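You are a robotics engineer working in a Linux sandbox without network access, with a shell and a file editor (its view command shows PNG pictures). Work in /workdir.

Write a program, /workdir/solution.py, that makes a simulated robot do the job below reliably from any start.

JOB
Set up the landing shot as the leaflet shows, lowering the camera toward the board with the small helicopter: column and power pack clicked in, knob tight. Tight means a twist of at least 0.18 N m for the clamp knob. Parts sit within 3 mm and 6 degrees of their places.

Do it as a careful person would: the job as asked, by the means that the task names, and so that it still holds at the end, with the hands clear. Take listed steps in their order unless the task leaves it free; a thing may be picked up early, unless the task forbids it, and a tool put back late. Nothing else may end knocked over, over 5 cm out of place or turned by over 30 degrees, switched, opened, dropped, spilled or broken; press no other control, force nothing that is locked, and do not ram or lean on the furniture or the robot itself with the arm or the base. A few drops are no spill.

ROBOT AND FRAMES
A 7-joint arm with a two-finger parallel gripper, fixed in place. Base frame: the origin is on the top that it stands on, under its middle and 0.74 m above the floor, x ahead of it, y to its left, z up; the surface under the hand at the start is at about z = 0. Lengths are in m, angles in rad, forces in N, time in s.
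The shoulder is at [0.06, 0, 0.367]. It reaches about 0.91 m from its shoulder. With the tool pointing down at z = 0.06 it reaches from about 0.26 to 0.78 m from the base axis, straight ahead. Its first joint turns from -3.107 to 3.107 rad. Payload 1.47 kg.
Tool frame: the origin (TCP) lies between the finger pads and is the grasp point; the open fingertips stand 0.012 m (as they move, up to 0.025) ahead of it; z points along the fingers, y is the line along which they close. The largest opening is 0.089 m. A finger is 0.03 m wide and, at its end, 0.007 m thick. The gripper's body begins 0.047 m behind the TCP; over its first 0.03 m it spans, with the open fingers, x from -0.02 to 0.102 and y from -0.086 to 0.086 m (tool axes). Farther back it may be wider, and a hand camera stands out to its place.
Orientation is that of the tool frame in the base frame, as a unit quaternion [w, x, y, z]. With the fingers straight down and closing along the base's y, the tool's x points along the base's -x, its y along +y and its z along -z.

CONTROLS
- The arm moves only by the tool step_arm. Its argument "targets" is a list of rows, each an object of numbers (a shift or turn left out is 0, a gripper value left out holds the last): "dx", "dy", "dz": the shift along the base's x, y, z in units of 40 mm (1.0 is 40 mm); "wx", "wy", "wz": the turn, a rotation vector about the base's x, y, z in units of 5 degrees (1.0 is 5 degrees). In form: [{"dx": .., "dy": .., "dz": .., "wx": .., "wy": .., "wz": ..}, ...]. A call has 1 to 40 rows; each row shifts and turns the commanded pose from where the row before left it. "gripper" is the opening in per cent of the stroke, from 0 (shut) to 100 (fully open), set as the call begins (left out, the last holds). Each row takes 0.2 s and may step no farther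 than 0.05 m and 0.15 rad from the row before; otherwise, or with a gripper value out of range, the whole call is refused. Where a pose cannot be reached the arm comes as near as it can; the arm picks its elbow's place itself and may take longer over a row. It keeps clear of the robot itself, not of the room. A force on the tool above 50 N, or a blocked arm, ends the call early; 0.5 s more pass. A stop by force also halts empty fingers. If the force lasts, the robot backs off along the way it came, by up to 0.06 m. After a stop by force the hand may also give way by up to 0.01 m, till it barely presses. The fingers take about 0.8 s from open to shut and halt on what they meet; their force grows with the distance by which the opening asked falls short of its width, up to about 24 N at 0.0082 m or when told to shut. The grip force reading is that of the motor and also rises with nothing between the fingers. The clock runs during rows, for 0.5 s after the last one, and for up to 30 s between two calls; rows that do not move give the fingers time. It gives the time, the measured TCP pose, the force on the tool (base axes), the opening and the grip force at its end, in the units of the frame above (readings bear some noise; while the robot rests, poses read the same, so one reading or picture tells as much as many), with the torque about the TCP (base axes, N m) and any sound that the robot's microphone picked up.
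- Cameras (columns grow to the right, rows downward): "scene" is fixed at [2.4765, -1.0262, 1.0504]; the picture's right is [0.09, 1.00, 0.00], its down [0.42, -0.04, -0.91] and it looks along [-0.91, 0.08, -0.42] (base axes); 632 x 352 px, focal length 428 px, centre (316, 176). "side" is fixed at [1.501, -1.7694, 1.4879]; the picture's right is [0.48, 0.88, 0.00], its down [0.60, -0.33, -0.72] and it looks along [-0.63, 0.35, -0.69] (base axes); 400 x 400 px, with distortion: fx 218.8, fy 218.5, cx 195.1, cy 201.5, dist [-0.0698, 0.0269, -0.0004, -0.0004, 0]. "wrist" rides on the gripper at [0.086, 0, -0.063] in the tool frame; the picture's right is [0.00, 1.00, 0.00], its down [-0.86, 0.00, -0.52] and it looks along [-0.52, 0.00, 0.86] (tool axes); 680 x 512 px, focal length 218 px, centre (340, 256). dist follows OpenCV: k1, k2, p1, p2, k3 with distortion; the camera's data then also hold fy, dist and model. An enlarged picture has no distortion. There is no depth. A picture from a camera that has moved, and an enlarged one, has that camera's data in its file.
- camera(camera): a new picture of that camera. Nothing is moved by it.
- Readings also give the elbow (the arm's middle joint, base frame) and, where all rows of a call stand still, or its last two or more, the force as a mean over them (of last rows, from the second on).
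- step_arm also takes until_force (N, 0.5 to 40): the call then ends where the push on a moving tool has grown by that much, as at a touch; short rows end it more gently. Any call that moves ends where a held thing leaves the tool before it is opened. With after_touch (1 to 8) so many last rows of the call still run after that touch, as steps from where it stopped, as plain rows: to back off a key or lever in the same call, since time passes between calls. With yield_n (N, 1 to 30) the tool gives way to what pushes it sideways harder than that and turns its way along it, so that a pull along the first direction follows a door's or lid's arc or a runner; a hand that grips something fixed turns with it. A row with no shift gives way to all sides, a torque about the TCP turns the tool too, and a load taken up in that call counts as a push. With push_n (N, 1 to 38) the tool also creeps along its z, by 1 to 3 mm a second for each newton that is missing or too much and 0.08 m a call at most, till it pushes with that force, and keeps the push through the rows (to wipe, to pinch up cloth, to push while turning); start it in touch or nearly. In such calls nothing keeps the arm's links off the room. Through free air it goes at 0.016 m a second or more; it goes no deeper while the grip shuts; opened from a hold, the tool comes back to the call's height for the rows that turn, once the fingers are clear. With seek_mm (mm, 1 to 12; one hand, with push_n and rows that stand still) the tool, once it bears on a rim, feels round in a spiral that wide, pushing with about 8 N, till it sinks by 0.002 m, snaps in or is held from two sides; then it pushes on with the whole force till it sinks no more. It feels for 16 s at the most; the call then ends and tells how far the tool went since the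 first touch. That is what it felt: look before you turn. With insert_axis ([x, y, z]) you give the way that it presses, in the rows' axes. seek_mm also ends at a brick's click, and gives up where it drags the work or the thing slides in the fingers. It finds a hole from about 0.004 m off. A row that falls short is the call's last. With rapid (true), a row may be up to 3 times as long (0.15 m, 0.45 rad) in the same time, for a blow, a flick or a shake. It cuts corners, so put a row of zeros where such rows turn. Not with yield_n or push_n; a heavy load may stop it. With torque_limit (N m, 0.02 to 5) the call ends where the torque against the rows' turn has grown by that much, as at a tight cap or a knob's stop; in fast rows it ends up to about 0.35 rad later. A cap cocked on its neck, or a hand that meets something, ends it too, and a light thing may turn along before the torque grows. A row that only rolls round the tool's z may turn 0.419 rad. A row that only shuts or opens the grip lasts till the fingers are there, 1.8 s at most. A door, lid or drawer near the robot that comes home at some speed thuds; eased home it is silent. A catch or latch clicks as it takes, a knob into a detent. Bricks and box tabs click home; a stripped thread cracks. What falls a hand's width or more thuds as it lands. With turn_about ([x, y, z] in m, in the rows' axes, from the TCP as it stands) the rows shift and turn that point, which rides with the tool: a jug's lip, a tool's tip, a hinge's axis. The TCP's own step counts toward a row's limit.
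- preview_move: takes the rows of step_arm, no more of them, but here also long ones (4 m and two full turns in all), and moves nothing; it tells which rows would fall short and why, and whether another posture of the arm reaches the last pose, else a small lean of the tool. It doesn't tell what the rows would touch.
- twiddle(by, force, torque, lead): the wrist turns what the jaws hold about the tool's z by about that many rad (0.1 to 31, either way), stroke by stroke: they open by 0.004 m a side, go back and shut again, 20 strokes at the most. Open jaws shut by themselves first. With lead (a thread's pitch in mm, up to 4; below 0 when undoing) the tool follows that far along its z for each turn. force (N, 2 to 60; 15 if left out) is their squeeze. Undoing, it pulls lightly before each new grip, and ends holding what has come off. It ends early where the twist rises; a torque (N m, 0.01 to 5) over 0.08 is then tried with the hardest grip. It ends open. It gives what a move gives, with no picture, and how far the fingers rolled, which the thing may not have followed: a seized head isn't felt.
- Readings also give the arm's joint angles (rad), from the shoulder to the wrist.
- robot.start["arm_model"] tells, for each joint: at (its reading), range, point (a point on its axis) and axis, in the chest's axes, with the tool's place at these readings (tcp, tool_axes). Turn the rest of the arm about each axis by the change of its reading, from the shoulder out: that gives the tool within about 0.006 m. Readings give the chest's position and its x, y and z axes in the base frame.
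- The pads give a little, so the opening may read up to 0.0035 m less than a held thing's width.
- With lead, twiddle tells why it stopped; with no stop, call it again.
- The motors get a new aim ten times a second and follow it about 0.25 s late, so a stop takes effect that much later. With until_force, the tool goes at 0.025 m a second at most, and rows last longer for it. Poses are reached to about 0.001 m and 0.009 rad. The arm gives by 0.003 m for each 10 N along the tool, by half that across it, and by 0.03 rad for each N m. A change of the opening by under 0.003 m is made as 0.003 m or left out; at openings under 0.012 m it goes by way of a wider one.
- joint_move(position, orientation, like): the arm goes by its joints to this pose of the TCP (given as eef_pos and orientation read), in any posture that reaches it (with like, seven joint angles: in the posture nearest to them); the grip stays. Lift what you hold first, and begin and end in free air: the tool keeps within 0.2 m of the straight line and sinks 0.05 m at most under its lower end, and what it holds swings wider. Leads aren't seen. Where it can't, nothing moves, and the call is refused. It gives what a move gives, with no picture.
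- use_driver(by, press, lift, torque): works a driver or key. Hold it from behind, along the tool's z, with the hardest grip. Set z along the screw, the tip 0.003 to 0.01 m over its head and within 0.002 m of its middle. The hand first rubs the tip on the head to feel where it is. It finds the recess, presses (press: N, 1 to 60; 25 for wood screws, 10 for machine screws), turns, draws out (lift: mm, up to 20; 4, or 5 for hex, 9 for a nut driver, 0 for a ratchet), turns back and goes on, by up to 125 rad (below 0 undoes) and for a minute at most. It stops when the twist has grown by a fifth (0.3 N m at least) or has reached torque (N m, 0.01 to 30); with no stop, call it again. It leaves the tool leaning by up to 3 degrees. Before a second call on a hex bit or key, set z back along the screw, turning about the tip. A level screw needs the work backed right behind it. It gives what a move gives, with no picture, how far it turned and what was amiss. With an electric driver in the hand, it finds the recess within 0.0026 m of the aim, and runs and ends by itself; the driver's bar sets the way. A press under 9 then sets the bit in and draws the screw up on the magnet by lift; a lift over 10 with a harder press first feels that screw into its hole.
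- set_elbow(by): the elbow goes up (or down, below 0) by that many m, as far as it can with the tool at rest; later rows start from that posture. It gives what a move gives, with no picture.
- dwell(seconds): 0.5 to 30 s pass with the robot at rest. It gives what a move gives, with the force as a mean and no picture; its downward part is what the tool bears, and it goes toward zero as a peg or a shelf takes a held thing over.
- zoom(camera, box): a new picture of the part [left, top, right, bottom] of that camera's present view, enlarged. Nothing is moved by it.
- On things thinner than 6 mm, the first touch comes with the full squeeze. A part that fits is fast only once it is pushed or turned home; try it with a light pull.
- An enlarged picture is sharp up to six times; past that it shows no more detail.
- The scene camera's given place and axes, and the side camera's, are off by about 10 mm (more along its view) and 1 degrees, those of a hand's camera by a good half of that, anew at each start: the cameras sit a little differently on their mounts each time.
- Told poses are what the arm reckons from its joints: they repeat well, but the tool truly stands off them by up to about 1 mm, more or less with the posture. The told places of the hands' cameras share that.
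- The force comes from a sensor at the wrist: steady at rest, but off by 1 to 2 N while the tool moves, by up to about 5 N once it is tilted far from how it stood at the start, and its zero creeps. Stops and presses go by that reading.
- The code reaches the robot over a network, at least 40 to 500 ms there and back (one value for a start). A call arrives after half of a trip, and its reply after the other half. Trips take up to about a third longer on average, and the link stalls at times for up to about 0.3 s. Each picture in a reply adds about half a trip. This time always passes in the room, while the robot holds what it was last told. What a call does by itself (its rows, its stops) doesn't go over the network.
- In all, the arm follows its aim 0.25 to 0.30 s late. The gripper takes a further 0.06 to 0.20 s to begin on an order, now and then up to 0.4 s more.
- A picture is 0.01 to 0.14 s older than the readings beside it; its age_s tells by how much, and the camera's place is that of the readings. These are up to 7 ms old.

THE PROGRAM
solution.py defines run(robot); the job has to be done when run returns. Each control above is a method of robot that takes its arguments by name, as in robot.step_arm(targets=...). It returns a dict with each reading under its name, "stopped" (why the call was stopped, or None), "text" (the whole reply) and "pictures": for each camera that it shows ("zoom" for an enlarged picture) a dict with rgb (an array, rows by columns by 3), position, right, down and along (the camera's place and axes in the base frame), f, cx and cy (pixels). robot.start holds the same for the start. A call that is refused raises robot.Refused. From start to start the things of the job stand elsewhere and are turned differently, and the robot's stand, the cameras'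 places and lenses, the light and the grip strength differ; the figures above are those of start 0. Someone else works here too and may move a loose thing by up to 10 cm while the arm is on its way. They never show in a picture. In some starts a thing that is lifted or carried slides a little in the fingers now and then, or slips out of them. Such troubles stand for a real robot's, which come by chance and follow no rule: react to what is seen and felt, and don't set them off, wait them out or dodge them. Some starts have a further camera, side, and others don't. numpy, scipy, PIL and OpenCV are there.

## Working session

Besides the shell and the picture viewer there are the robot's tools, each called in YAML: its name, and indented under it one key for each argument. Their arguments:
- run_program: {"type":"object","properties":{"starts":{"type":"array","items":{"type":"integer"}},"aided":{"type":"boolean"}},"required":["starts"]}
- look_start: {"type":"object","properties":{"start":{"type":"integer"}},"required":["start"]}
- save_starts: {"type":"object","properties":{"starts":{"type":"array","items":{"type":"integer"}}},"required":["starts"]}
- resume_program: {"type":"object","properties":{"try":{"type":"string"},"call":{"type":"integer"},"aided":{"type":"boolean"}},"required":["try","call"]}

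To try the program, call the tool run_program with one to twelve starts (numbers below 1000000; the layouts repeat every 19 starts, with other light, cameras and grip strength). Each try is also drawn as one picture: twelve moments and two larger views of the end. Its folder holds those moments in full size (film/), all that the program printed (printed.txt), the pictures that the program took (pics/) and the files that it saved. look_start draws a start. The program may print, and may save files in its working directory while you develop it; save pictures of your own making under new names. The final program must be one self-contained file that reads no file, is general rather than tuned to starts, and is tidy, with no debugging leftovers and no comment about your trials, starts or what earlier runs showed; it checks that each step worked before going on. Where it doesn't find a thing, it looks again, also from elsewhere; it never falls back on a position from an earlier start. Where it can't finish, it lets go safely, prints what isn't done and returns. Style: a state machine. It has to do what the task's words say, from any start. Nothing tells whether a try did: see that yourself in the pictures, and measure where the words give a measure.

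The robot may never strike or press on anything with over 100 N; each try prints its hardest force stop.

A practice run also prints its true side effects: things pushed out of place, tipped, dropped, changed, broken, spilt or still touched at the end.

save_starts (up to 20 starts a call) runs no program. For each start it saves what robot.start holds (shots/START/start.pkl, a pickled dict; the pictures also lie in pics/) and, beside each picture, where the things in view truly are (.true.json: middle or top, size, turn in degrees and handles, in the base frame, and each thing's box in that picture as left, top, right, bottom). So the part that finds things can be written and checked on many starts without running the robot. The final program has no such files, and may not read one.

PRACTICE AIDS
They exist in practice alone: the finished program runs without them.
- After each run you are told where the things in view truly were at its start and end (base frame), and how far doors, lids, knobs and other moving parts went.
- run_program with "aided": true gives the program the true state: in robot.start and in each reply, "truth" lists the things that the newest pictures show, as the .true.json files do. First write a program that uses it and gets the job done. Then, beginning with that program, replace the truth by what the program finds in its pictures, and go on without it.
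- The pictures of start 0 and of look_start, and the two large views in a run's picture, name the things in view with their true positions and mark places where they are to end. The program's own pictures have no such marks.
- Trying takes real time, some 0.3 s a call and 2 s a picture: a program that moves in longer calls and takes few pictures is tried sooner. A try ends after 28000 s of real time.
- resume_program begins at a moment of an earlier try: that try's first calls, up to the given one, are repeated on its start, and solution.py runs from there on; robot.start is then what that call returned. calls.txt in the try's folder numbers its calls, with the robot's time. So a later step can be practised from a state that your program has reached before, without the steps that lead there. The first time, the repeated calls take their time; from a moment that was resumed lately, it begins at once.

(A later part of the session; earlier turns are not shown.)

```bash
cd /workdir; grep -n "TROUBLE" runs/032_start10[145]/trace.txt | cut -c1-130; n=$(grep -n "does not show in the hand" runs/032_start101/trace.txt | cut -d: -f1); sed -n "$((n-10)),$((n+22))p" runs/032_start101/trace.txt | cut -c1-170
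```

```text
runs/032_start101/trace.txt:156:  TROUBLE the helicopter does not show in the hand
runs/032_start104/trace.txt:163:  TROUBLE the arm was stopped: the held thing left the tool; the commanded pose is now the measure
runs/032_start104/trace.txt:271:  TROUBLE the knob is out of reach
runs/032_start105/trace.txt:363:  TROUBLE the arm was stopped: stopped in row 6: the held thing left the tool; the commanded pose 
runs/032_start105/trace.txt:468:  TROUBLE the power pack did not snap in
runs/032_start105/trace.txt:489:  TROUBLE the fingers missed the power pack
  locate v048_approach_helicopter helicopter 0.88 err [ 0.1 -0.6 -0. ] -0.3
== pick_helicopter t 212.0 call 118 cpu 77
   #119 step_arm 1 [-2.1  0.3  0.2]  -> [205.5 186.5 132.7] F [ 0.1  0.1 -0.1] T [-10.  20.   0.] w 51.2 
  locate v049_pick_helicopter helicopter 0.88 err [-0.  -0.6  0.1] 179.7
   #122 step_arm 1 [0.1 0.  0.2]  -> [205.6 186.4 132.7] F [ 0.1 -0.2 -0.4] T [ 40.  30. -20.] w 51.2 
   #123 step_arm 11 [-12.8   6.3 -53. ] {'until_force': 5} -> [192.4 193.4  80. ] F [ 0.1 -0.1 -0.2] T [ 10.  30. -10.] w 51.2 
   #124 step_arm 1 [0 0 0] {'gripper': 0.0} -> [192.4 193.4  80.2] F [ 0.1 -0.1 -0. ] T [  0.  60. -20.] w 29.9 
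   #125 step_arm 8 [ 0.  0. 87.]  -> [193.  193.  167.7] F [ 0.3 -0.3 -0.4] T [ 40.  60. -20.] w 29.9 
== carry_helicopter t 222.0 call 125 cpu 77
  held v050_carry_helicopter sup 0.18 0.35 13 change [0. 0. 0.] [0. 0. 0.] err [-7.4 -0.  -0.4] 
  TROUBLE the helicopter does not show in the hand
== recover_helicopter t 222.0 call 126 cpu 78
   #127 step_arm 3 [0 0 0]  -> [192.9 193.1 167.4] F [ 0.3 -0.2 -0.7] T [ 50.  70. -10.] w 29.9 
   #128 step_arm 2 [ 0.  0. 12.]  -> [192.7 193.  179.4] F [ 0.2  0.1 -1. ] T [ 10.  50. -10.] w 29.9 
== carry_helicopter t 224.9 call 128 cpu 78
  held v051_carry_helicopter sup 0.36 0.59 13 change [16.6 -1.2  2. ] [ -1.4 -14.2   0.4] err [ 0.4 -0.4  0.3] 
   #130 swing [389.5 332.6 192.6] [0.65, 0.19, -0.1, 2.35, -1.96, -0.21, -1.78] off 0.1
   REFUSED it found no way there; nothing moved {'position': [0.5749746979431138, 0.266780377048503, 0.21804460476077836], 'orientation': [0.32909698297694373, 0.18761670
   #131 swing [497.7 321.8 211.5] [0.53, 0.25, -0.01, 2.24, -1.71, 0.05, -1.35] off 0.0
   #132 swing [574.6 266.9 218.1] [0.51, 0.3, -0.03, 2.15, -1.36, 0.3, -1.0] off 0.02
   #133 swing [475.8 164.8 169.4] [0.34, 0.52, -0.01, 1.79, 0.09, 1.32, 0.3] off 0.01
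   #134 swing [475.8 165.2 165.3] [0.3, 0.53, 0.03, 1.79, 0.07, 1.32, 0.32] off 0.06
== align_helicopter t 233.6 call 134 cpu 79
  held v052_align_helicopter sup 0.3 0.62 13 change [-0.5 -5.2 -4.3] [-3.6  0.9  0.2] err [ 0.4 -0.5  0.8] -179.8
  seat v052_align_helicopter sup 0.82 change [ 0.2  0.5 -0.3] 0.0
   #136 step_arm 7 [ -0.5   0.5 -49.7]  -> [475.3 165.1 116.2] F [ 0.2  0.  -0.9] T [-10.  60. -10.] w 29.9 
  held v053_align_helicopter sup 0.65 0.65 2 change [ 0.  -0.1  0. ] [-0.3 -0.  -0.2] err [ 0.6 -0.6  0.6] 179.7
  seat v053_align_helicopter sup 0.84 change [ 0.2 -0.   0.1] -0.0
   #138 step_arm 1 [-0.  -0.8  0.3]  -> [475.3 165.2 116.4] F [ 0.4 -0.2 -0.8] T [ 20.  80. -10.] w 29.9 
== seat_helicopter t 237.6 call 138 cpu 80
   #139 step_arm 10 [  0.   0. -20.] {'until_force': 3} -> [475.2 164.8 102.1] F [ 0.2 -0.5  0.5] T [ 60. 100. -30.] w 29.9 stopped in row 9: touch
  left 0.6
== release_helicopter t 239.9 call 139 cpu 80
```

```bash
cd /workdir; n=$(grep -n "did not snap" runs/032_start105/trace.txt | cut -d: -f1); sed -n "$((n-42)),$((n+130))p" runs/032_start105/trace.txt | grep -v swing | cut -c1-165
```

```text
== align_power-pack t 755.9 call 335 cpu 146
  held v110_align_power-pack sup 0.83 0.97 13 change [ 0.1  2.1 -0.4] [ 4.2 -0.1  0. ] err [ 0.4 -1.5 -1.3] 179.7
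  seat v110_align_power-pack sup 0.43 change [-0.4  1.3 -0. ] 0.2
   #337 step_arm 3 [ -0.4   1.2 -20.2]  -> [519.1 148.3 268.2] F [0.9 2.2 0.7] T [-160.   20.  180.] w 29.9 
  held v111_align_power-pack sup 0.96 0.98 2 change [-0.  -0.3  0.3] [-0.1  0.  -0. ] err [ 0.3 -0.9 -0.9] 179.6
  seat v111_align_power-pack sup 0.66 change [-0.4 -2.5 -0.2] 0.1
   #339 step_arm 1 [-0.  -3.6 -0.6]  -> [519.5 143.8 268.3] F [0.6 2.  0.4] T [-110.   20.  130.] w 29.9 
  held v112_align_power-pack sup 0.97 0.98 2 change [-0.  0. -0.] [ 0. -0.  0.] err [-0.3 -1.4 -0.8] 179.6
  seat v112_align_power-pack sup 0.43 change [ 1.4  1.5 -0.1] 0.1
   #341 step_arm 1 [ 1.8  4.2 -0.1]  -> [521.1 148.9 267.8] F [1.  2.  0.6] T [-130.   20.  190.] w 29.9 
  held v113_align_power-pack sup 0.97 0.98 2 change [ 0.  0. -0.] [-0.  0. -0.] err [ 0.2 -1.3 -1.4] 179.7
  seat v113_align_power-pack sup 0.4 change [2.1 0.9 0. ] 0.2
   #343 step_arm 1 [ 0.8 -0.7  0.1]  -> [522.3 147.8 267.7] F [0.7 2.2 0.7] T [-140.   20.  140.] w 29.9 
== seat_power-pack t 760.6 call 343 cpu 147
   #344 step_arm 9 [  0.   0. -18.] {'until_force': 5} -> [522.2 148.  257.8] F [0.2 1.7 1.8] T [-150.   30.  170.] w 29.9 stopped in row 8: touch
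  left 3.0
== release_power-pack t 762.7 call 344 cpu 147
   #345 step_arm 1 [0 0 0] {'gripper': 60.135} -> [522.2 148.  257.7] F [0.8 2.  1.1] T [-130.   30.  150.] w 54.1 
   #346 step_arm 7 [ -0.4 -54.9   3. ]  -> [521.3  92.9 260.1] F [0.8 1.9 0.7] T [-100.   20.  170.] w 54.1 
== press_power-pack t 766.0 call 346 cpu 147
   #350 step_arm 1 [0 0 0] {'gripper': 0.0} -> [522.1 165.6 328.7] F [ 0.5  0.5 -0.1] T [-90.  80.  40.] w 0.0 
   #351 step_arm 3 [  0.   0. -43.]  -> [522.2 165.8 286. ] F [ 0.2  0.8 -0.3] T [-100.   50.   40.] w 0.0 
   #352 step_arm 7 [  0.    0.  -13.6] {'until_force': 4} -> [522.6 165.8 278.3] F [0.2 0.4 0.7] T [-80.  70.  40.] w 0.0 stopped in row 7: touch
  left 1.0
   #353 step_arm 8 [0 0 0] {'push_n': 8} -> [523.6 166.  278.1] F [-1.1 -0.2  7.3] T [-160.   70.   20.] w 0.0 
   #354 step_arm 8 [0 0 0] {'push_n': 11} -> [523.8 166.2 278. ] F [-1.6 -0.5 10.4] T [-210.   60.   10.] w 0.0 
   #355 step_arm 8 [0 0 0] {'push_n': 14} -> [524.  166.5 277.9] F [-1.9 -0.7 13.5] T [-270.   30.   10.] w 0.0 
   #356 step_arm 8 [0 0 0] {'push_n': 17} -> [524.7 166.6 277.7] F [-2.3 -0.8 16.4] T [-280.   70.   10.] w 0.0 
   #357 step_arm 8 [0 0 0] {'push_n': 20} -> [525.3 166.7 277.8] F [-2.6 -0.9 19.6] T [-320.    0.    0.] w 0.0 
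   #358 step_arm 8 [0 0 0] {'push_n': 23} -> [526.3 166.8 277.6] F [-3.  -0.6 22.4] T [-320.   20.   30.] w 0.0 
   #359 step_arm 8 [0 0 0] {'push_n': 26} -> [526.8 166.9 277.5] F [-3.2 -0.6 25.3] T [-350.   10.   30.] w 0.0 
   #360 step_arm 8 [0 0 0] {'push_n': 29} -> [528.1 167.6 277.7] F [-3.2 -0.5 28.3] T [-410.  -20.    0.] w 0.0 
   #361 step_arm 8 [0 0 0] {'push_n': 32} -> [530.1 169.8 276.9] F [-1.7  1.3 30.9] T [-430. -140.   20.] w 0.0 
   #362 step_arm 8 [0 0 0] {'push_n': 36} -> [532.2 172.5 275.1] F [ 1.9  5.3 33.8] T [-360. -210.  120.] w 0.0 
   #363 step_arm 7 [-10.2  -6.7  53.7]  -> [511.2 158.2 301.1] F [ 0.2  0.6 -0.2] T [-90.  60.  40.] w 0.0 
  TROUBLE the power pack did not snap in
== recover_power-pack t 799.3 call 363 cpu 147
   #364 step_arm 3 [0 0 0]  -> [510.9 158.5 301. ] F [ 0.5  0.7 -0.3] T [-120.  110.   40.] w 0.0 
== survey_power-pack t 800.5 call 364 cpu 147
== choose_power-pack t 800.5 call 364 cpu 147
  locate v116_choose_power-pack power pack 0.56 err [ 1.4 -2.5 -3. ] tilt 0/90
== approach_power-pack t 808.8 call 371 cpu 153
   #372 step_arm 1 [0 0 0] {'gripper': 47.297} -> [483.4 247.3 327.8] F [0.3 0.5 0.6] T [ 20.  90. -20.] w 42.5 
  locate v118_approach_power-pack power pack 0.72 err [ 1.2 -2.9 -2.9] tilt 0/90
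== pick_power-pack t 818.6 call 375 cpu 154
   #376 step_arm 1 [-0.2 -0.4  0.1]  -> [519.3 150.6 319.4] F [ 0.3  0.6 -0.2] T [-80.  60.  40.] w 42.5 
  locate v119_pick_power-pack power pack 0.75 err [ 1.1 -2.8 -2.8] tilt 0/90
   #379 step_arm 1 [-0.1  0.   0.1]  -> [519.3 150.6 319.4] F [ 0.3  0.4 -0.5] T [-50.  70.  40.] w 42.5 
   #380 step_arm 11 [ -0.1  -0.1 -54.9] {'until_force': 5} -> [519.3 149.9 264.6] F [ 0.4  0.4 -0.1] T [-50.  90.  50.] w 42.5 
   #381 step_arm 1 [0 0 0] {'gripper': 0.0} -> [519.3 149.9 264.7] F [ 0.3  0.5 -0.1] T [-40.  60.  40.] w 25.8 
   #382 step_arm 1 [0 0 0] {'gripper': 38.063} -> [519.3 149.8 264.7] F [ 0.3  0.4 -0.2] T [-50.  50.  40.] w 34.0 
  TROUBLE the fingers missed the power pack
== recover_power-pack t 826.3 call 382 cpu 154
   #383 step_arm 3 [0 0 0]  -> [519.3 149.9 264.7] F [ 0.3  0.4 -0.4] T [-40.  60.  40.] w 34.0 
   #384 step_arm 7 [-0.  0. 55.] {'until_force': 15} -> [519.2 149.4 320.5] F [ 0.5  0.9 -0.1] T [-130.   80.   30.] w 34.0 heard: thud
== survey_power-pack t 830.4 call 384 cpu 154
== choose_power-pack t 830.4 call 384 cpu 154
  locate v122_choose_power-pack power pack 0.24 err [183.6 368.9 228.4] tilt 0/90
== survey_power-pack t 840.4 call 392 cpu 158
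  locate v124_survey_power-pack power pack 0.34 err [175.5 392.8  21. ] tilt 0/90
  locate v127_survey_power-pack power pack 1.1 err [-0.3 -0.7  0.5] tilt 90/90
  locate v130_survey_power-pack power pack 1.06 err [-0.1 -0.2  2.2] tilt 90/90
== choose_power-pack t 867.1 call 408 cpu 169
== approach_power-pack t 867.1 call 408 cpu 171
   #409 step_arm 1 [0 0 0] {'gripper': 58.559} -> [ 397.5 -259.9  238.1] F [ 0.7  0.9 -0.6] T [-110.  140.  100.] w 52.0 
  locate v132_approach_power-pack power pack 1.41 err [-0.6  0.1  0.9] tilt 91/90
== pick_power-pack t 880.4 call 412 cpu 171
   #413 step_arm 2 [  0.    0.3 -35.1]  -> [ 384.5 -229.3   76.3] F [ 0.9  1.2 -0.6] T [-120.  150.  150.] w 52.0 
  locate v133_pick_power-pack power pack 1.4 err [-0.9 -0.2  0.8] tilt 91/90
   #416 step_arm 1 [-0.1 -0.1 -0.1]  -> [ 384.5 -229.3   76.7] F [ 0.8  1.5 -0.6] T [-150.  140.  170.] w 52.0 
   #417 step_arm 12 [-28.1   5.8 -47. ] {'until_force': 5} -> [ 356.5 -223.5   29.8] F [ 1.1  1.2 -0.8] T [-130.  190.  160.] w 52.0 
   #418 step_arm 1 [0 0 0] {'gripper': 0.0} -> [ 356.7 -223.5   29.9] F [ 1.   1.2 -0.7] T [-110.  210.  150.] w 29.9 
   #419 step_arm 8 [ 0.   0.  86.7]  -> [ 356.9 -223.5  116.1] F [ 1.2  1.1 -1. ] T [-120.  190.  150.] w 29.9 
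== carry_power-pack t 889.9 call 419 cpu 172
  held v134_carry_power-pack sup 0.94 0.99 2 change [-1.5  0.3 -0.2] [-0.   0.2 -0. ] err [-2.3  0.1  0.9] 
   REFUSED it found no way there; nothing moved {'position': [0.44219828000949224, -0.19017704056577273, 0.11789861441201832], 'orientation': [-0.4852957734692623, -
== set_down_power-pack t 895.8 call 423 cpu 172
  held v135_set_down_power-pack sup 0.98 0.98 2 change [-0.1 -0.   0. ] [-0.1  0.2  0. ] err [ 0.3  0.9 -2. ] 179.9
   #425 step_arm 3 [ -0.1  -0.  -56.9]  -> [ 441.1 -190.1   60.4] F [ 1.2  1.9 -0.4] T [-130.   60.  200.] w 29.9 
   #426 step_arm 18 [  0.    0.  -34.9] {'until_force': 3} -> [ 442.6 -190.5   29.4] F [1.4 1.4 1. ] T [-80.  90. 140.] w 29.9 stopped in row 18: touch
  left -1.6
   #427 step_arm 1 [0 0 0] {'gripper': 60.135} -> [ 442.6 -190.5   29.4] F [1.4 1.6 0.4] T [-110.   60.  180.] w 52.7 
   #428 step_arm 7 [41.2 24.1 27.4]  -> [ 483.6 -166.4   57.2] F [1.3 1.3 0. ] T [-80. 100. 100.] w 52.7 
   #429 step_arm 5 [ 0.   0.  55.1]  -> [ 483.6 -166.6  112. ] F [1.5 1.7 0.3] T [-100.   60.  150.] w 52.7 
== choose_power-pack t 906.5 call 429 cpu 172
  locate v138_choose_power-pack power pack 1.04 err [-0.1 -0.5  0.4] 0.2
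== approach_power-pack t 917.6 call 436 cpu 180
   #437 step_arm 1 [0 0 0] {'gripper': 47.297} -> [ 457.5 -247.4  127.5] F [ 0.5  0.7 -0.5] T [-50.  50.  80.] w 42.2 
  locate v140_approach_power-pack power pack 1.16 err [ 0.1 -0.1  0.5] -179.9
== pick_power-pack t 929.1 call 441 cpu 180
   #442 step_arm 1 [  0.2   0.4 -14. ]  -> [ 425.1 -200.    94.9] F [ 0.1  0.2 -0.5] T [ 0. 20. 40.] w 42.2 
  locate v141_pick_power-pack power pack 1.17 err [-0.3  0.1  0.5] -0.0
   #445 step_arm 1 [-0.4  0.2  0. ]  -> [ 425.  -199.8   95.1] F [ 0.3  0.7 -0.6] T [-80.  50.  40.] w 42.2 
   #446 step_arm 12 [ -0.1  -0.  -55. ] {'until_force': 5} -> [ 425.  -199.5   39.4] F [ 0.4  0.3 -0.2] T [-20.  50.  40.] w 42.2 
   #447 step_arm 1 [0 0 0] {'gripper': 0.0} -> [ 424.9 -199.5   39.5] F [ 0.3  0.3 -0.2] T [-20.  40.  40.] w 20.1 
   #448 step_arm 8 [ 0.   0.  86.2]  -> [ 424.8 -200.   125.9] F [ 0.5  0.7 -1. ] T [-70.  70.  40.] w 20.1 
== carry_power-pack t 938.1 call 448 cpu 181
  held v142_carry_power-pack sup 0.98 0.98 2 change [0.3 0.2 0.1] [ 0.2 -0.   0.1] err [-0.1 -0.2 -0. ] -180.0
== align_power-pack t 941.9 call 451 cpu 181
  held v143_align_power-pack sup 0.92 0.96 2 change [0.8 0.1 0.4] [ 0.1 -1.7  0.1] err [-0.2  0.1  1.2] 179.4
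  seat v143_align_power-pack sup 0.73 change [-0.8 -0.5 -0.4] 0.2
   #453 step_arm 3 [ -0.4  -0.5 -22.8]  -> [519.  163.8 278.1] F [ 0.2  0.5 -0.7] T [-60.  30.  40.] w 20.1 
  held v144_align_power-pack sup 0.97 0.97 2 change [0.1 0.  0. ] [-0. -0. -0.] err [-0.  -0.3  1.6] 179.4
  seat v144_align_power-pack sup 0.65 change [-0.9 -0.7 -0.3] 0.3
   #455 step_arm 1 [-0.1 -0.1  0. ]  -> [519.2 163.8 278.2] F [ 0.3  0.6 -0.6] T [-80.  40.  40.] w 20.1 
== seat_power-pack t 944.4 call 455 cpu 181
   #456 step_arm 10 [  0.    0.  -18.1] {'until_force': 5} -> [519.9 164.2 268.8] F [0.6 0.3 0.4] T [20. 90. 50.] w 20.1 stopped in row 9: touch
  left 3.9
   #457 step_arm 3 [0 0 0] {'push_n': 8, 'seek_mm': 3, 'insert_axis': [0, 0, -1]} -> [519.2 163.2 265.5] F [-0.1  0.5  6.8] T [  0.  50. -10.] w 20.1 the tool went s
== release_power-pack t 963.9 call 457 cpu 181
   #458 step_arm 1 [0 0 0] {'gripper': 49.099} -> [519.2 163.4 265.7] F [ 0.3  0.8 -0.4] T [-90. -10.  40.] w 43.9 
   #459 step_arm 7 [ 1.  -0.2 55. ]  -> [518.7 160.6 316. ] F [ 0.4  0.4 -0.7] T [-40.  50.  40.] w 43.9 
== press_power-pack t 967.6 call 459 cpu 181
   #461 step_arm 1 [0 0 0] {'gripper': 0.0} -> [518.5 163.9 328.2] F [ 0.4  0.6 -0.5] T [-70.  60.  40.] w 0.0 
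   #462 step_arm 3 [  0.   0. -43.]  -> [519.6 164.2 285.7] F [ 0.2  0.7 -0.5] T [-80.  20.  40.] w 0.0 
   #463 step_arm 7 [  0.    0.  -13.5] {'until_force': 4} -> [519.3 164.1 279.5] F [ 0.   0.6 -0.1] T [-50.  50.  40.] w 0.0 stopped in row 6: touch
  left 2.5
   #464 step_arm 8 [0 0 0] {'push_n': 8} -> [519.2 166.1 277.8] F [-2.8  1.6  6.7] T [  0. 210.  10.] w 0.0 
   #465 step_arm 8 [0 0 0] {'push_n': 11} -> [518.4 166.4 272.4] F [-4.   2.   8.5] T [-20. 280.   0.] w 0.0 heard: snap
   #466 step_arm 8 [ 0.6 -2.2 56.1]  -> [519.8 161.  322.3] F [ 0.3  0.4 -0.5] T [-50.  40.  30.] w 0.0 
== check_power-pack t 979.8 call 466 cpu 181
  seat v145_check_power-pack sup 0.63 change [ 0.5 -0.2 -0.2] 2.0
  seat v146_check_power-pack sup 0.66 change [ 0.6 -0.1 -0.3] 2.2
  placed power pack 0.88 off [-0.   0.  -0.4] [0.7 0.1 2.5] err [-1.1  0.7  0.8] -0.0 tilt 0
== choose_power-pack t 986.1 call 470 cpu 182
== inspect_ t 986.1 call 470 cpu 182
  seat v147_inspect_ sup 0.84 change [ 0.2  1.1 -0.2] -0.1
  seat v148_inspect_ sup 0.85 change [0.3 1.  0.1] -0.1
  seat v149_inspect_ sup 0.85 change [ 0.4  1.1 -0.1] -0.1
  seat v150_inspect_ sup 0.81 change [ 0.6  1.2 -0. ] -0.0
  seat v151_inspect_ sup 0.82 change [ 0.5  1.3 -0.1] -0.1
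  seat v152_inspect_ sup 0.82 change [ 0.3  0.8 -0.1] 0.3
```

```bash
cd /workdir; ls; wc -l src/*.py; cat dev/build.sh dev/mk.sh
```

```text
dev
pics
runs
shots
solution.py
src
start0
    83 src/00_head.py
   165 src/10_shapes.py
   186 src/20_parts.py
   177 src/30_vision.py
   154 src/40_detect.py
   314 src/50_motion.py
   202 src/55_grasp.py
   190 src/60_pilot.py
   112 src/70_spotter.py
   358 src/90_job.py
  1941 total
#!/bin/bash
cd /workdir; cat src/*.py "$@" > solution.py; python -m py_compile solution.py && wc -l solution.py; rm -rf __pycache__
#!/bin/bash
# mk.sh [stop-state|-] [state pickle] [extra.py]
cd /workdir; rm -f /tmp/opt.py; touch /tmp/opt.py
[ -n "$1" ] && [ "$1" != - ] && echo "DEV['stop']='$1'" >> /tmp/opt.py
[ -n "$2" ] && [ "$2" != - ] && python -c "
import base64,zlib,os,sys
f='$2'; print('DEV[\"resume\"]=(%r,%r)'%(os.path.basename(f)[:-3],base64.b64encode(zlib.compress(open(f,'rb').read())).decode()))" >> /tmp/opt.py
dev/build.sh dev/log.py /tmp/opt.py $3
```

```bash
cd /workdir; cat src/90_job.py
```

```text
# ----------------------------------------------------------------- the job
LOOKOUTS = [(0.25, -0.1), (0, -0.25), (-0.25, -0.1), (0, 0), (0.33, 0.1), (-0.33, 0.1), (0.3, -0.3), (-0.3, -0.3)]
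SEARCH_HEIGHT = 0.18
HOVER = 0.008
SEATED = 0.003
PROUD = {COLUMN: 0.001, KNOB: 0.007, PACK: 0.0035}  # how high these rest till they are made fast
KNOB_TORQUE = 0.26
PUSHES = (8, 11, 14, 17, 20, 23, 26, 29, 32, 36)
SHIFT_TOLERANCE, TURN_TOLERANCE = 0.003, np.radians(6)
MOST_ATTEMPTS, MOST_TRIES, MOST_TROUBLES = 3, 12, 30


class Job:
    """The state machine: each state does one step, checks it and gives the next state."""

    def __init__(self, robot):
        self.robot, self.scene = robot, Scene()
        self.pilot = Pilot(robot, self.scene)
        self.arm, self.spotter = self.pilot.arm, Spotter(self.pilot)
        self.grasps = {part: Grasps(part, self.pilot.planner) for part in PARTS}
        self.done, self.tries, self.attempts, self.troubles, self.clicks = [], collections.Counter(), 0, 0, 0
        self.part = self.grasp = self.width = self.stage = self.goal = None

    def run(self, state):
        while state is not None:
            try:
                state = state()
            except Trouble as trouble:
                print(f'{state.__name__}: {trouble}')
                self.troubles += 1
                state = (None if state == self.give_up else
                         self.recover if self.troubles < MOST_TROUBLES else self.give_up)
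        missing = [part.name for part in PARTS if part not in self.done]
        print('Not done: ' + ', '.join(missing) if missing else 'The landing shot is set up.')

    # Getting to know the table
    def find_board(self):
        arm, tried = self.arm, []
        view = arm.look()
        for way in (0, 0.8, -0.8, 1.6, -1.6, 0.4, -0.4, None):
            spot, self.scene.board = find_board(view)
            if self.scene.board is not None:
                self.scene.floor = SEARCH_HEIGHT
                return self.calibrate
            if way is not None:
                self.pilot.face(apply(flat(0, 0, way), (0.48, 0, 0)) if spot is None else spot, 0.45, 0.3, tried[-2:])
                tried.append(arm.pose)
                view = arm.look()
        raise Trouble('the board does not show')

    def calibrate(self):
        arm, scene, tried, views, seen = self.arm, self.scene, [], [], []
        for _ in range(10):
            self.pilot.face(scene.board[:3, 3], 0.3, 0.45, tried[-4:])
            tried.append(arm.pose)
            view = arm.look(apply(scene.board, BOARD.v), 0.03)
            T = place_board(view, scene.board[:3, 3] * (1, 1, 0))
            if T is not None:
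                views.append(view)
                seen.append(fit(BOARD, T, [view], np.array([0.02] * 3 + [0.03] * 3), 0.003)[0])
            if len(views) >= 5:
                mount, board, miss = calibrate(views[-5:], seen[-5:], scene.board)
                if miss < 0.0015:
                    arm.mount, scene.board = mount, board
                    return self.find_leaflet
        raise Trouble('the views of the board disagree')

    def find_leaflet(self):
        scene, tried = self.scene, []
        for _ in range(4):
            self.pilot.face(apply(scene.board, (0, 0.2, 0.12)), 0.36, 0.8, tried)
            tried.append(self.arm.pose)
            scene.leaflet = place_leaflet(self.arm.look(), scene.board)
            if scene.leaflet is not None:
                break
        return self.survey

    def survey(self):
        """Look over the table till every part is found, first where the lost ones were last."""
        scene, tried = self.scene, {}
        scene.floor = SEARCH_HEIGHT
        lost = [part for part in scene.missing() if part in scene.lost_at]
        places = [scene.lost_at[part] * (1, 1, 0) for part in lost]
        places += [apply(scene.board, (*lookout, 0)) for lookout in LOOKOUTS]
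        for thorough, (k, place) in itertools.product((False, True), enumerate(places)):
            if scene.missing():
                try:
                    self.pilot.face(place, 0.42, 0.2 + 0.3 * thorough, tried.get(k, ()))
                except Trouble:
                    continue
                tried[k] = [self.arm.pose]
                self.spotter.scan(thorough)
                if k < len(lost) and lost[k] in scene.missing():
                    self.spotter.identify([lost[k]], scene.ground_under(place), thorough)
                self.spotter.examine()
        part = self.next_part()
        if part in scene.missing():
            print(f'The {part.name} does not show.')
            self.tries[part] += 4
            return self.survey if self.tries[part] <= MOST_TRIES else self.give_up
        scene.floor = CARRY_HEIGHT
        return self.choose

    def next_part(self):
        return next((part for part in PARTS if part not in self.done), None)

    # Fetching a part
    def choose(self):
        """Plan how to take the next part."""
        scene, self.grasp = self.scene, None
        self.spotter.examine()
        self.done = [part for part in self.done if part in scene.parts]
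        self.part = part = self.next_part()
        if part is None:
            return self.inspect
        if part not in scene.parts:
            return self.survey
        if part not in SCENERY and not self.tries[part]:
            self.part = part = next(filter(self.is_hemmed_in, PARTS[PARTS.index(part) + 1:]), part)
        self.tries[part] += 1
        if self.tries[part] > MOST_TRIES:
            return self.give_up
        self.grasp, twin, self.stage = self.grasps[part].plan(scene, part is not self.next_part())
        scene.parts[part], self.width = scene.parts[part] @ twin, self.grasps[part].widths[self.grasp]
        return self.approach

    def is_hemmed_in(self, part):
        """Whether a later part should be moved now, as the rig would be in the way of getting it."""
        scene, cost = self.scene, self.grasps[part].least_cost
        return part in scene.parts and self.tries[part] < 4 and cost(scene.at_turn_of(part)) > cost(scene) + 1

    def grasp_pose(self):
        return self.scene.parts[self.part] @ self.grasps[self.part].poses[self.grasp]

    def has_moved(self, planned):
        """Look at the part again; tells whether it is gone, or too far from where the plan had it."""
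        part, scene = self.part, self.scene
        if part in scene.parts:
            self.spotter.relocate(part, [self.arm.look(apply(scene.parts[part], part.shape.v), 0.02)])
        if part not in scene.parts or part in scene.unsure:
            return True
        tool = self.grasp_pose()
        return (norm(tool[:3, 3] - planned[:3, 3]) > 0.012 or norm(rotation_between(tool, planned)) > 0.2
                or hand_gaps(tool[None], self.width, LEAST_SLACK, scene.boxes(part))[0] < -0.001)

    def approach(self):
        """Go over the part and see that it and its neighbours are still there."""
        part, scene, tool = self.part, self.scene, self.grasp_pose()
        q, cost = self.grasps[part].postures(tool[None], scene.boxes(part), 0.06, near=self.arm.q)
        if np.isinf(cost[0]):
            raise Trouble(f'the {part.name} is out of reach')
        height = max(CARRY_HEIGHT, apply(scene.parts[part], part.shape.v)[:, 2].max() + 0.012)
        self.arm.set_opening(self.width + 0.022)
        self.pilot.travel(over(tool @ BACK_OFF, self.pilot.load(), 0, height), q[0])
        self.spotter.scan()
        return self.choose if self.has_moved(tool) else self.pick

    def pick(self):
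        """Slide in round the part, grip it and lift it."""
        arm, pilot, part, tool = self.arm, self.pilot, self.part, self.grasp_pose()
        arm.set_opening(widest_opening(tool, self.width, self.scene.boxes(part)))
        arm.go_to(tool @ BACK_OFF)
        if self.has_moved(tool):
            pilot.rise()
            return self.choose
        tool = self.grasp_pose()
        if not arm.can_move_to(tool):
            raise Trouble(f'the {part.name} is out of reach')
        arm.go_to(tool @ BACK_OFF)
        pilot.slide_to(tool)
        pilot.take(part, self.width)
        pilot.rise(0.03)
        self.attempts = 0
        return self.carry

    # Putting it in its place
    def carry(self):
        """Bring the part over its home, or over a place on the table where it can be taken anew."""
        pilot, part, scene = self.pilot, self.part, self.scene
        self.spotter.measure_held(self.look_at_held())
        hold, self.attempts = self.grasps[part].only(inv(pilot.in_hand), self.width), self.attempts + 1
        for at_home, goals in self.destinations():
            rise = (part.depth if at_home else 0.03) + 0.03
            cost = hold.rate(goals, scene.boxes(), rise)[0]
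            if not at_home:
                cost[clearance(carried(goals, part.spheres), scene.boxes()) < 0.008] = np.inf
            if np.isfinite(cost).any():
                goals = goals[cost < cost.min() + 0.3]
                q, cost = hold.postures(goals @ hold.poses[0], scene.boxes(), rise, -1, self.arm.q)
                if np.isfinite(cost).any():
                    self.goal = goals[cost.argmin()]
                    pilot.travel(over(self.goal @ hold.poses[0], pilot.load(), rise), q[cost.argmin()])
                    return self.align if at_home else self.set_down
        raise Trouble(f'there is no place for the {part.name} as it is held')

    def destinations(self):
        """Sets of poses for the held part, the most wanted first, and whether they are its home."""
        part, scene = self.part, self.scene
        if self.stage is not None:
            yield False, self.stage[None]
        elif part is self.next_part() and self.attempts <= MOST_ATTEMPTS:
            yield True, scene.home(part) @ part.twins
        spots = scene.free_spots(part, self.arm.pose[:3, 3] * (1, 1, 0))
        for gap, stance in itertools.product((0, 0.004, 0.008), part.stances if spots else ()):
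            yield False, np.array([flat(*spot[:2], yaw, gap) @ stance @ twin for spot in spots
                                   for yaw in np.arange(12) * np.pi / 6 for twin in part.twins])

    def look_at_held(self, *more):
        return self.arm.look(np.vstack([apply(self.arm.pose @ self.pilot.in_hand, self.part.shape.v), *more]))

    def set_down(self):
        """Stand the part on the table."""
        pilot = self.pilot
        self.spotter.measure_held(self.look_at_held())
        tool = self.goal @ inv(pilot.in_hand)
        self.arm.go_to(shift(0, 0, 0.03) @ tool)
        if pilot.lower(tool[2, 3], 3) > 0.005:
            self.stage = None
            raise Trouble(f'something is under the {self.part.name}')
        pilot.release(shift(0, 0, -apply(self.goal, self.part.shape.v)[:, 2].min()) @ self.goal)
        self.scene.unsure.add(self.part)
        return self.choose

    def align(self):
        """Hover over the seat, and line the part up with it by pictures that show both."""
        arm, pilot, part = self.arm, self.pilot, self.part
        for _ in range(4):
            view = self.look_at_held(apply(self.goal, circle(0.03, part.depth, n=8)))
            self.spotter.measure_held(view)
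            seat = self.spotter.measure_seat(part, view, [(part.shape, arm.pose @ pilot.in_hand)])
            self.goal = self.goal if seat is None else part.turned_like(seat, self.goal)
            tool = self.goal @ inv(pilot.in_hand)
            if hand_gaps(tool[None], self.width, LEAST_SLACK, self.scene.boxes())[0] < -0.001:
                raise Trouble(f'the {part.name} has slid in the fingers')
            tool[2, 3] += part.depth + HOVER
            near = norm(tool[:3, 3] - arm.aim[:3, 3]) < 0.002 and norm(rotation_between(tool, arm.aim)) < 0.03
            arm.go_to(tool, 0.008)
            if near:
                return self.seat
        raise Trouble(f'the {part.name} does not hold still')

    def seat(self):
        """Feel the part down into its seat, and round for the hole if it bears on the rim."""
        arm, pilot, part = self.arm, self.pilot, self.part
        level = (self.goal @ inv(pilot.in_hand))[2, 3] + PROUD.get(part, 0)
        self.clicks = arm.clicks
        left = pilot.lower(level, 3 if part in SCENERY else 5)
        if left > SEATED and part not in SCENERY:
            arm.step([{}] * 3, push_n=8, seek_mm=3, insert_axis=[0, 0, -1])
            left = arm.pose[2, 3] - level
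        if left > SEATED + 0.002 * (part in SCENERY) or not pilot.is_holding():
            raise Trouble(f'the {part.name} does not go down')
        return self.tighten if part is KNOB else self.release

    def tighten(self):
        """Screw the knob down till it is tight."""
        arm = self.arm
        for _ in range(5):
            arm.read(arm.call('twiddle', by=20, force=15, torque=KNOB_TORQUE, lead=1.25))
            if arm.stopped:
                break
        tight = 'rose to the torque' in str(arm.stopped)
        self.pilot.release(self.goal)
        if not tight:
            raise Trouble('the knob does not get tight')
        return self.check

    def release(self):
        self.pilot.release(self.goal)
        return self.press if self.part in (COLUMN, PACK) and self.arm.clicks == self.clicks else self.check

    def press(self):
        """Press the part home with the shut fingertips till it snaps in."""
        arm, pilot, part, scene = self.arm, self.pilot, self.part, self.scene
        top = apply(self.goal, (0, 0, part.shape.v[:, 2].max() + fingertip(0)))
        tools = np.array([frame(self.goal[:3, :3] @ turn(0, 0, yaw) @ turn(0, np.pi, 0), top)
                          for yaw in np.arange(8) * np.pi / 4])
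        q, cost = self.grasps[part].postures(tools, scene.boxes(), 0, near=arm.q)
        gap = clearance(carried(tools, hand_spheres(0)[PAD_SPHERES:]), scene.boxes(part))
        cost += np.where(gap > 0.004, 2 * np.maximum(0, 1 - gap / 0.03), np.inf)
        if np.isinf(cost.min()):
            raise Trouble(f'the top of the {part.name} is out of reach')
        tool = tools[cost.argmin()]
        pilot.travel(tool @ BACK_OFF, q[cost.argmin()])
        arm.set_opening(0)
        arm.go_to(shift(0, 0, 0.012) @ tool)
        if abs(pilot.lower(tool[2, 3] + PROUD[part], 4)) < 0.005:
            for force in PUSHES:
                if arm.clicks == self.clicks:
                    arm.step([{}] * 8, push_n=force)
        arm.go_to(tool @ BACK_OFF, 0.008)
        if arm.clicks == self.clicks:
            raise Trouble(f'the {part.name} did not snap in')
        return self.check

    # Checking
    def is_home(self, part, share):
        """Whether a part was seen at its home: within this share of the tolerances where it is free to stray."""
        scene = self.scene
        if part not in scene.parts or part.bearer not in (None, *scene.parts):
            return False
        T, home = scene.parts[part], scene.home(part)
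        shifted = norm(T[:3, 3] - home[:3, 3]) / SHIFT_TOLERANCE
        turned_off = norm(rotation_between(T, home)) / TURN_TOLERANCE
        if part in SCENERY:
            return max(shifted, turned_off) < share
        return part in scene.fast or shifted < 1.5 and turned_off < (share if part is CAMERA else 1.5)

    def check(self):
        """See that the part sits as it should, and well within the tolerances."""
        part, scene = self.part, self.scene
        parts = [BRACKET, KNOB] if part is KNOB else [part]
        if part in PROUD:
            scene.fast.update(parts)
        self.spotter.measure_placed(parts, apply(self.goal, part.shape.middle), 0.2, 2)
        if self.is_home(part, 0.6 if self.tries[part] < 6 else 0.9):
            self.done.append(part)
        return self.choose

    def inspect(self):
        """With the hand clear, see that nothing has been disturbed."""
        self.spotter.measure_placed(PARTS, apply(self.scene.board, (0, -0.02, 0.1)), 0.32, 3)
        self.done = [part for part in PARTS if part not in SCENERY or self.is_home(part, 1)]
        return self.choose if len(self.done) < len(PARTS) else None

    # Trouble
    def recover(self):
        """Get clear of things, then go on with what the hand holds, or look again."""
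        arm, pilot, scene, part = self.arm, self.pilot, self.scene, self.part
        arm.rest()
        if scene.board is None or arm.mount is CAMERA_IN_TOOL:
            return self.find_board
        if pilot.is_holding():
            pilot.lift_out()
            return self.carry
        if pilot.held is not None:
            scene.lost_at[part], pilot.held = apply(arm.pose @ pilot.in_hand, part.balance), None
        elif part in scene.parts and part not in scene.fast and part not in self.done:
            scene.unsure.add(part)
            if self.grasp is not None:
                self.grasps[part].shunned.append(self.grasp_pose())
        pilot.back_out()
        return self.survey

    def give_up(self):
        """Lower what the hand holds till it rests, and leave it."""
        arm, pilot = self.arm, self.pilot
        if pilot.is_holding():
            pilot.lower(arm.aim[2, 3] - lowest(arm.aim, pilot.load()), 3)
            pilot.release(arm.pose @ pilot.in_hand)
        pilot.back_out()


def run(robot):
    job = Job(robot)
    job.run(job.find_board)
```

```bash
cd /workdir; cat src/70_spotter.py
```

```text
LIKELY, POSSIBLE = 0.45, 0.33
HOLDS = np.array([[(0.0007, 0.0004, 0.0007, 0.006, 0.015, 0.006), (0.006, 0.0004, 0.006, 0.01, 0.2, 0.01)],
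                  [(0.001, 0.001, 0.0005, 0.015, 0.015, 0.08), (0.006, 0.002, 0.006, 0.1, 0.2, 0.1)]])
SLIDES = [(x, 0, z, 0, a, 0) for x, z in ((0, 0), (0, 0.008), (0.008, 0.004), (-0.008, 0.004)) for a in (0, 0.2, -0.2)]


class Spotter:
    """Keeps the scene, and the pose of what the hand holds, true to what the hand camera sees."""

    def __init__(self, pilot):
        self.pilot, self.arm, self.scene = pilot, pilot.arm, pilot.scene

    def scan(self, thorough=False):
        """From one wide picture, forget the parts that have left their places and look for the missing ones."""
        scene, view = self.scene, self.arm.look()
        scene.map_table(view)
        for part, T in list(scene.parts.items()):
            if has_left(part, T, view, scene.bodies(part)):
                scene.lose(part)
        for colour in dict.fromkeys(part.colour for part in scene.missing()):
            for spot in list(strangers(view, scene.bodies(), colour))[:5]:
                wanted = [part for part in scene.missing() if part.colour == colour]
                if wanted and not scene.is_taken(spot + 0.015 * UP):
                    self.identify(wanted, scene.ground_under(spot), thorough)

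    def identify(self, parts, spot, thorough):
        """Enter in the scene the one of these parts that lies near a spot, if any does."""
        scene, found = self.scene, []
        view = self.arm.look(spot[None] + 0.02 * UP, max(part.shape.radius for part in parts) + 0.045)
        for part in parts:
            any_way = thorough or part in self.pilot.handled
            stances = part.rests if any_way else part.stances[:2 if part in (COLUMN, PACK) else 1]
            T, rated = locate(part, [view], spot, 0.065 if part.shape.radius > 0.04 else 0.035, scene.bodies(), stances)
            if rated > (POSSIBLE if any_way else LIKELY) and not scene.is_taken(apply(T, part.balance)):
                found.append((rated, part, T, any_way))
        if found:
            _, part, T, any_way = max(found, key=lambda entry: entry[0])
            scene.parts[part] = T
            if any_way:
                scene.unsure.add(part)

    def relocate(self, part, views, stances=()):
        """Measure a part anew where it was last seen, or forget it if it isn't about there."""
        scene, old = self.scene, self.scene.parts[part]
        spot = scene.ground_under(apply(old, part.balance))
        T, rated = locate(part, views, spot, 0.02, scene.bodies(part), [shift(*-spot) @ old, *stances],
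                          [] if stances else [old])
        if rated > LIKELY or rated > POSSIBLE and (stances or part.is_near(T, old)):
            scene.parts[part] = part.turned_like(T, old)
        else:
            scene.lose(part)

    def examine(self):
        """Measure the parts that may lie any way round, from three sides."""
        while self.scene.unsure:
            part, views = self.scene.unsure.pop(), []
            middle = apply(self.scene.parts[part], part.shape.middle)
            for _ in range(3):
                self.pilot.face(middle, 0.2, 0.55, [view.tool for view in views])
                views.append(self.arm.look(middle[None], part.shape.radius + 0.03))
            self.relocate(part, views, part.rests)

    def measure_held(self, view):
        """Find how the held part sits between the fingers: near where it was gripped, unless it has slid."""
        pilot, tool = self.pilot, self.arm.pose
        part, gripped, pivot = pilot.held, tool @ pilot.anchor, tool @ shift(0, 0, 0.008)
        firm, loose = HOLDS[int(part in BOULDERS)]

        def fitted(guess, sigma):
            return fit(part.shape, guess, [view], sigma, 0.005, self.scene.bodies(), pivot)

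        T, support = fitted(gripped, firm)
        slides = SLIDES if support < max(0.55, pilot.support - 0.06) else SLIDES[:1]
        slid, better = max((fitted(pivot @ twist(np.array(slide)) @ inv(pivot) @ gripped, loose) for slide in slides),
                           key=lambda found: found[1])
        if better > support + 0.04:
            T, support, pilot.anchor = slid, better, inv(tool) @ part.turned_like(slid, gripped)
        if support < 0.4:
            raise Trouble(f'the {part.name} does not show in the hand')
        pilot.in_hand, pilot.support = inv(tool) @ part.turned_like(T, gripped), support

    def measure_seat(self, part, view, held=()):
        """Where a part's home appears in a view, or None if its bearer doesn't show."""
        scene, bearer, home = self.scene, part.bearer, self.scene.home(part)
        shape, T = (BOARD_CLOSE, scene.board) if bearer is None else (bearer.shape, scene.parts[bearer])
        others = [body for body in scene.bodies(bearer) if body[0] is not BOARD] + list(held)
        tilt, yaw = {BRACKET: (0.01, 0.02), CAMERA: (0.01, 0.03), COLUMN: (0.002, 0.01)}.get(bearer, (0.002, 0.003))
        sigma = np.array([0.002, 0.002, 0.0005, tilt, tilt, yaw])
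        seen, support = fit(shape, T, [view], sigma, 0.004, others, shift(*home[:3, 3] + part.depth * UP))
        return levelled(seen @ part.seat) if support > 0.4 else None

    def measure_placed(self, parts, point, distance, sides):
        """Look at placed parts from several sides and enter where they are, forgetting those that don't show."""
        scene, tried, views = self.scene, [], {part: [] for part in parts}
        homes = {part: scene.home(part) for part in parts}
        for _ in range(sides):
            self.pilot.face(point, distance, 0.65, tried)
            tried.append(self.arm.pose)
            for part in parts:
                view = self.arm.look(apply(scene.parts[part], part.shape.v), 0.022)
                seat = self.measure_seat(part, view)
                if seat is not None:
                    view.pose = shift(*(homes[part] - seat)[:3, 3]) @ view.pose
                views[part].append(view)
        for part in parts:
            old, sigma = scene.parts[part], np.array([0.004, 0.004, 0.002, 0.03, 0.03, 0.15])
            T, support = fit(part.shape, old, views[part], sigma, 0.006, scene.bodies(part))
            scene.parts[part] = part.turned_like(T if support > LIKELY else old, homes[part])
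            if support <= LIKELY:
                scene.lose(part)
```

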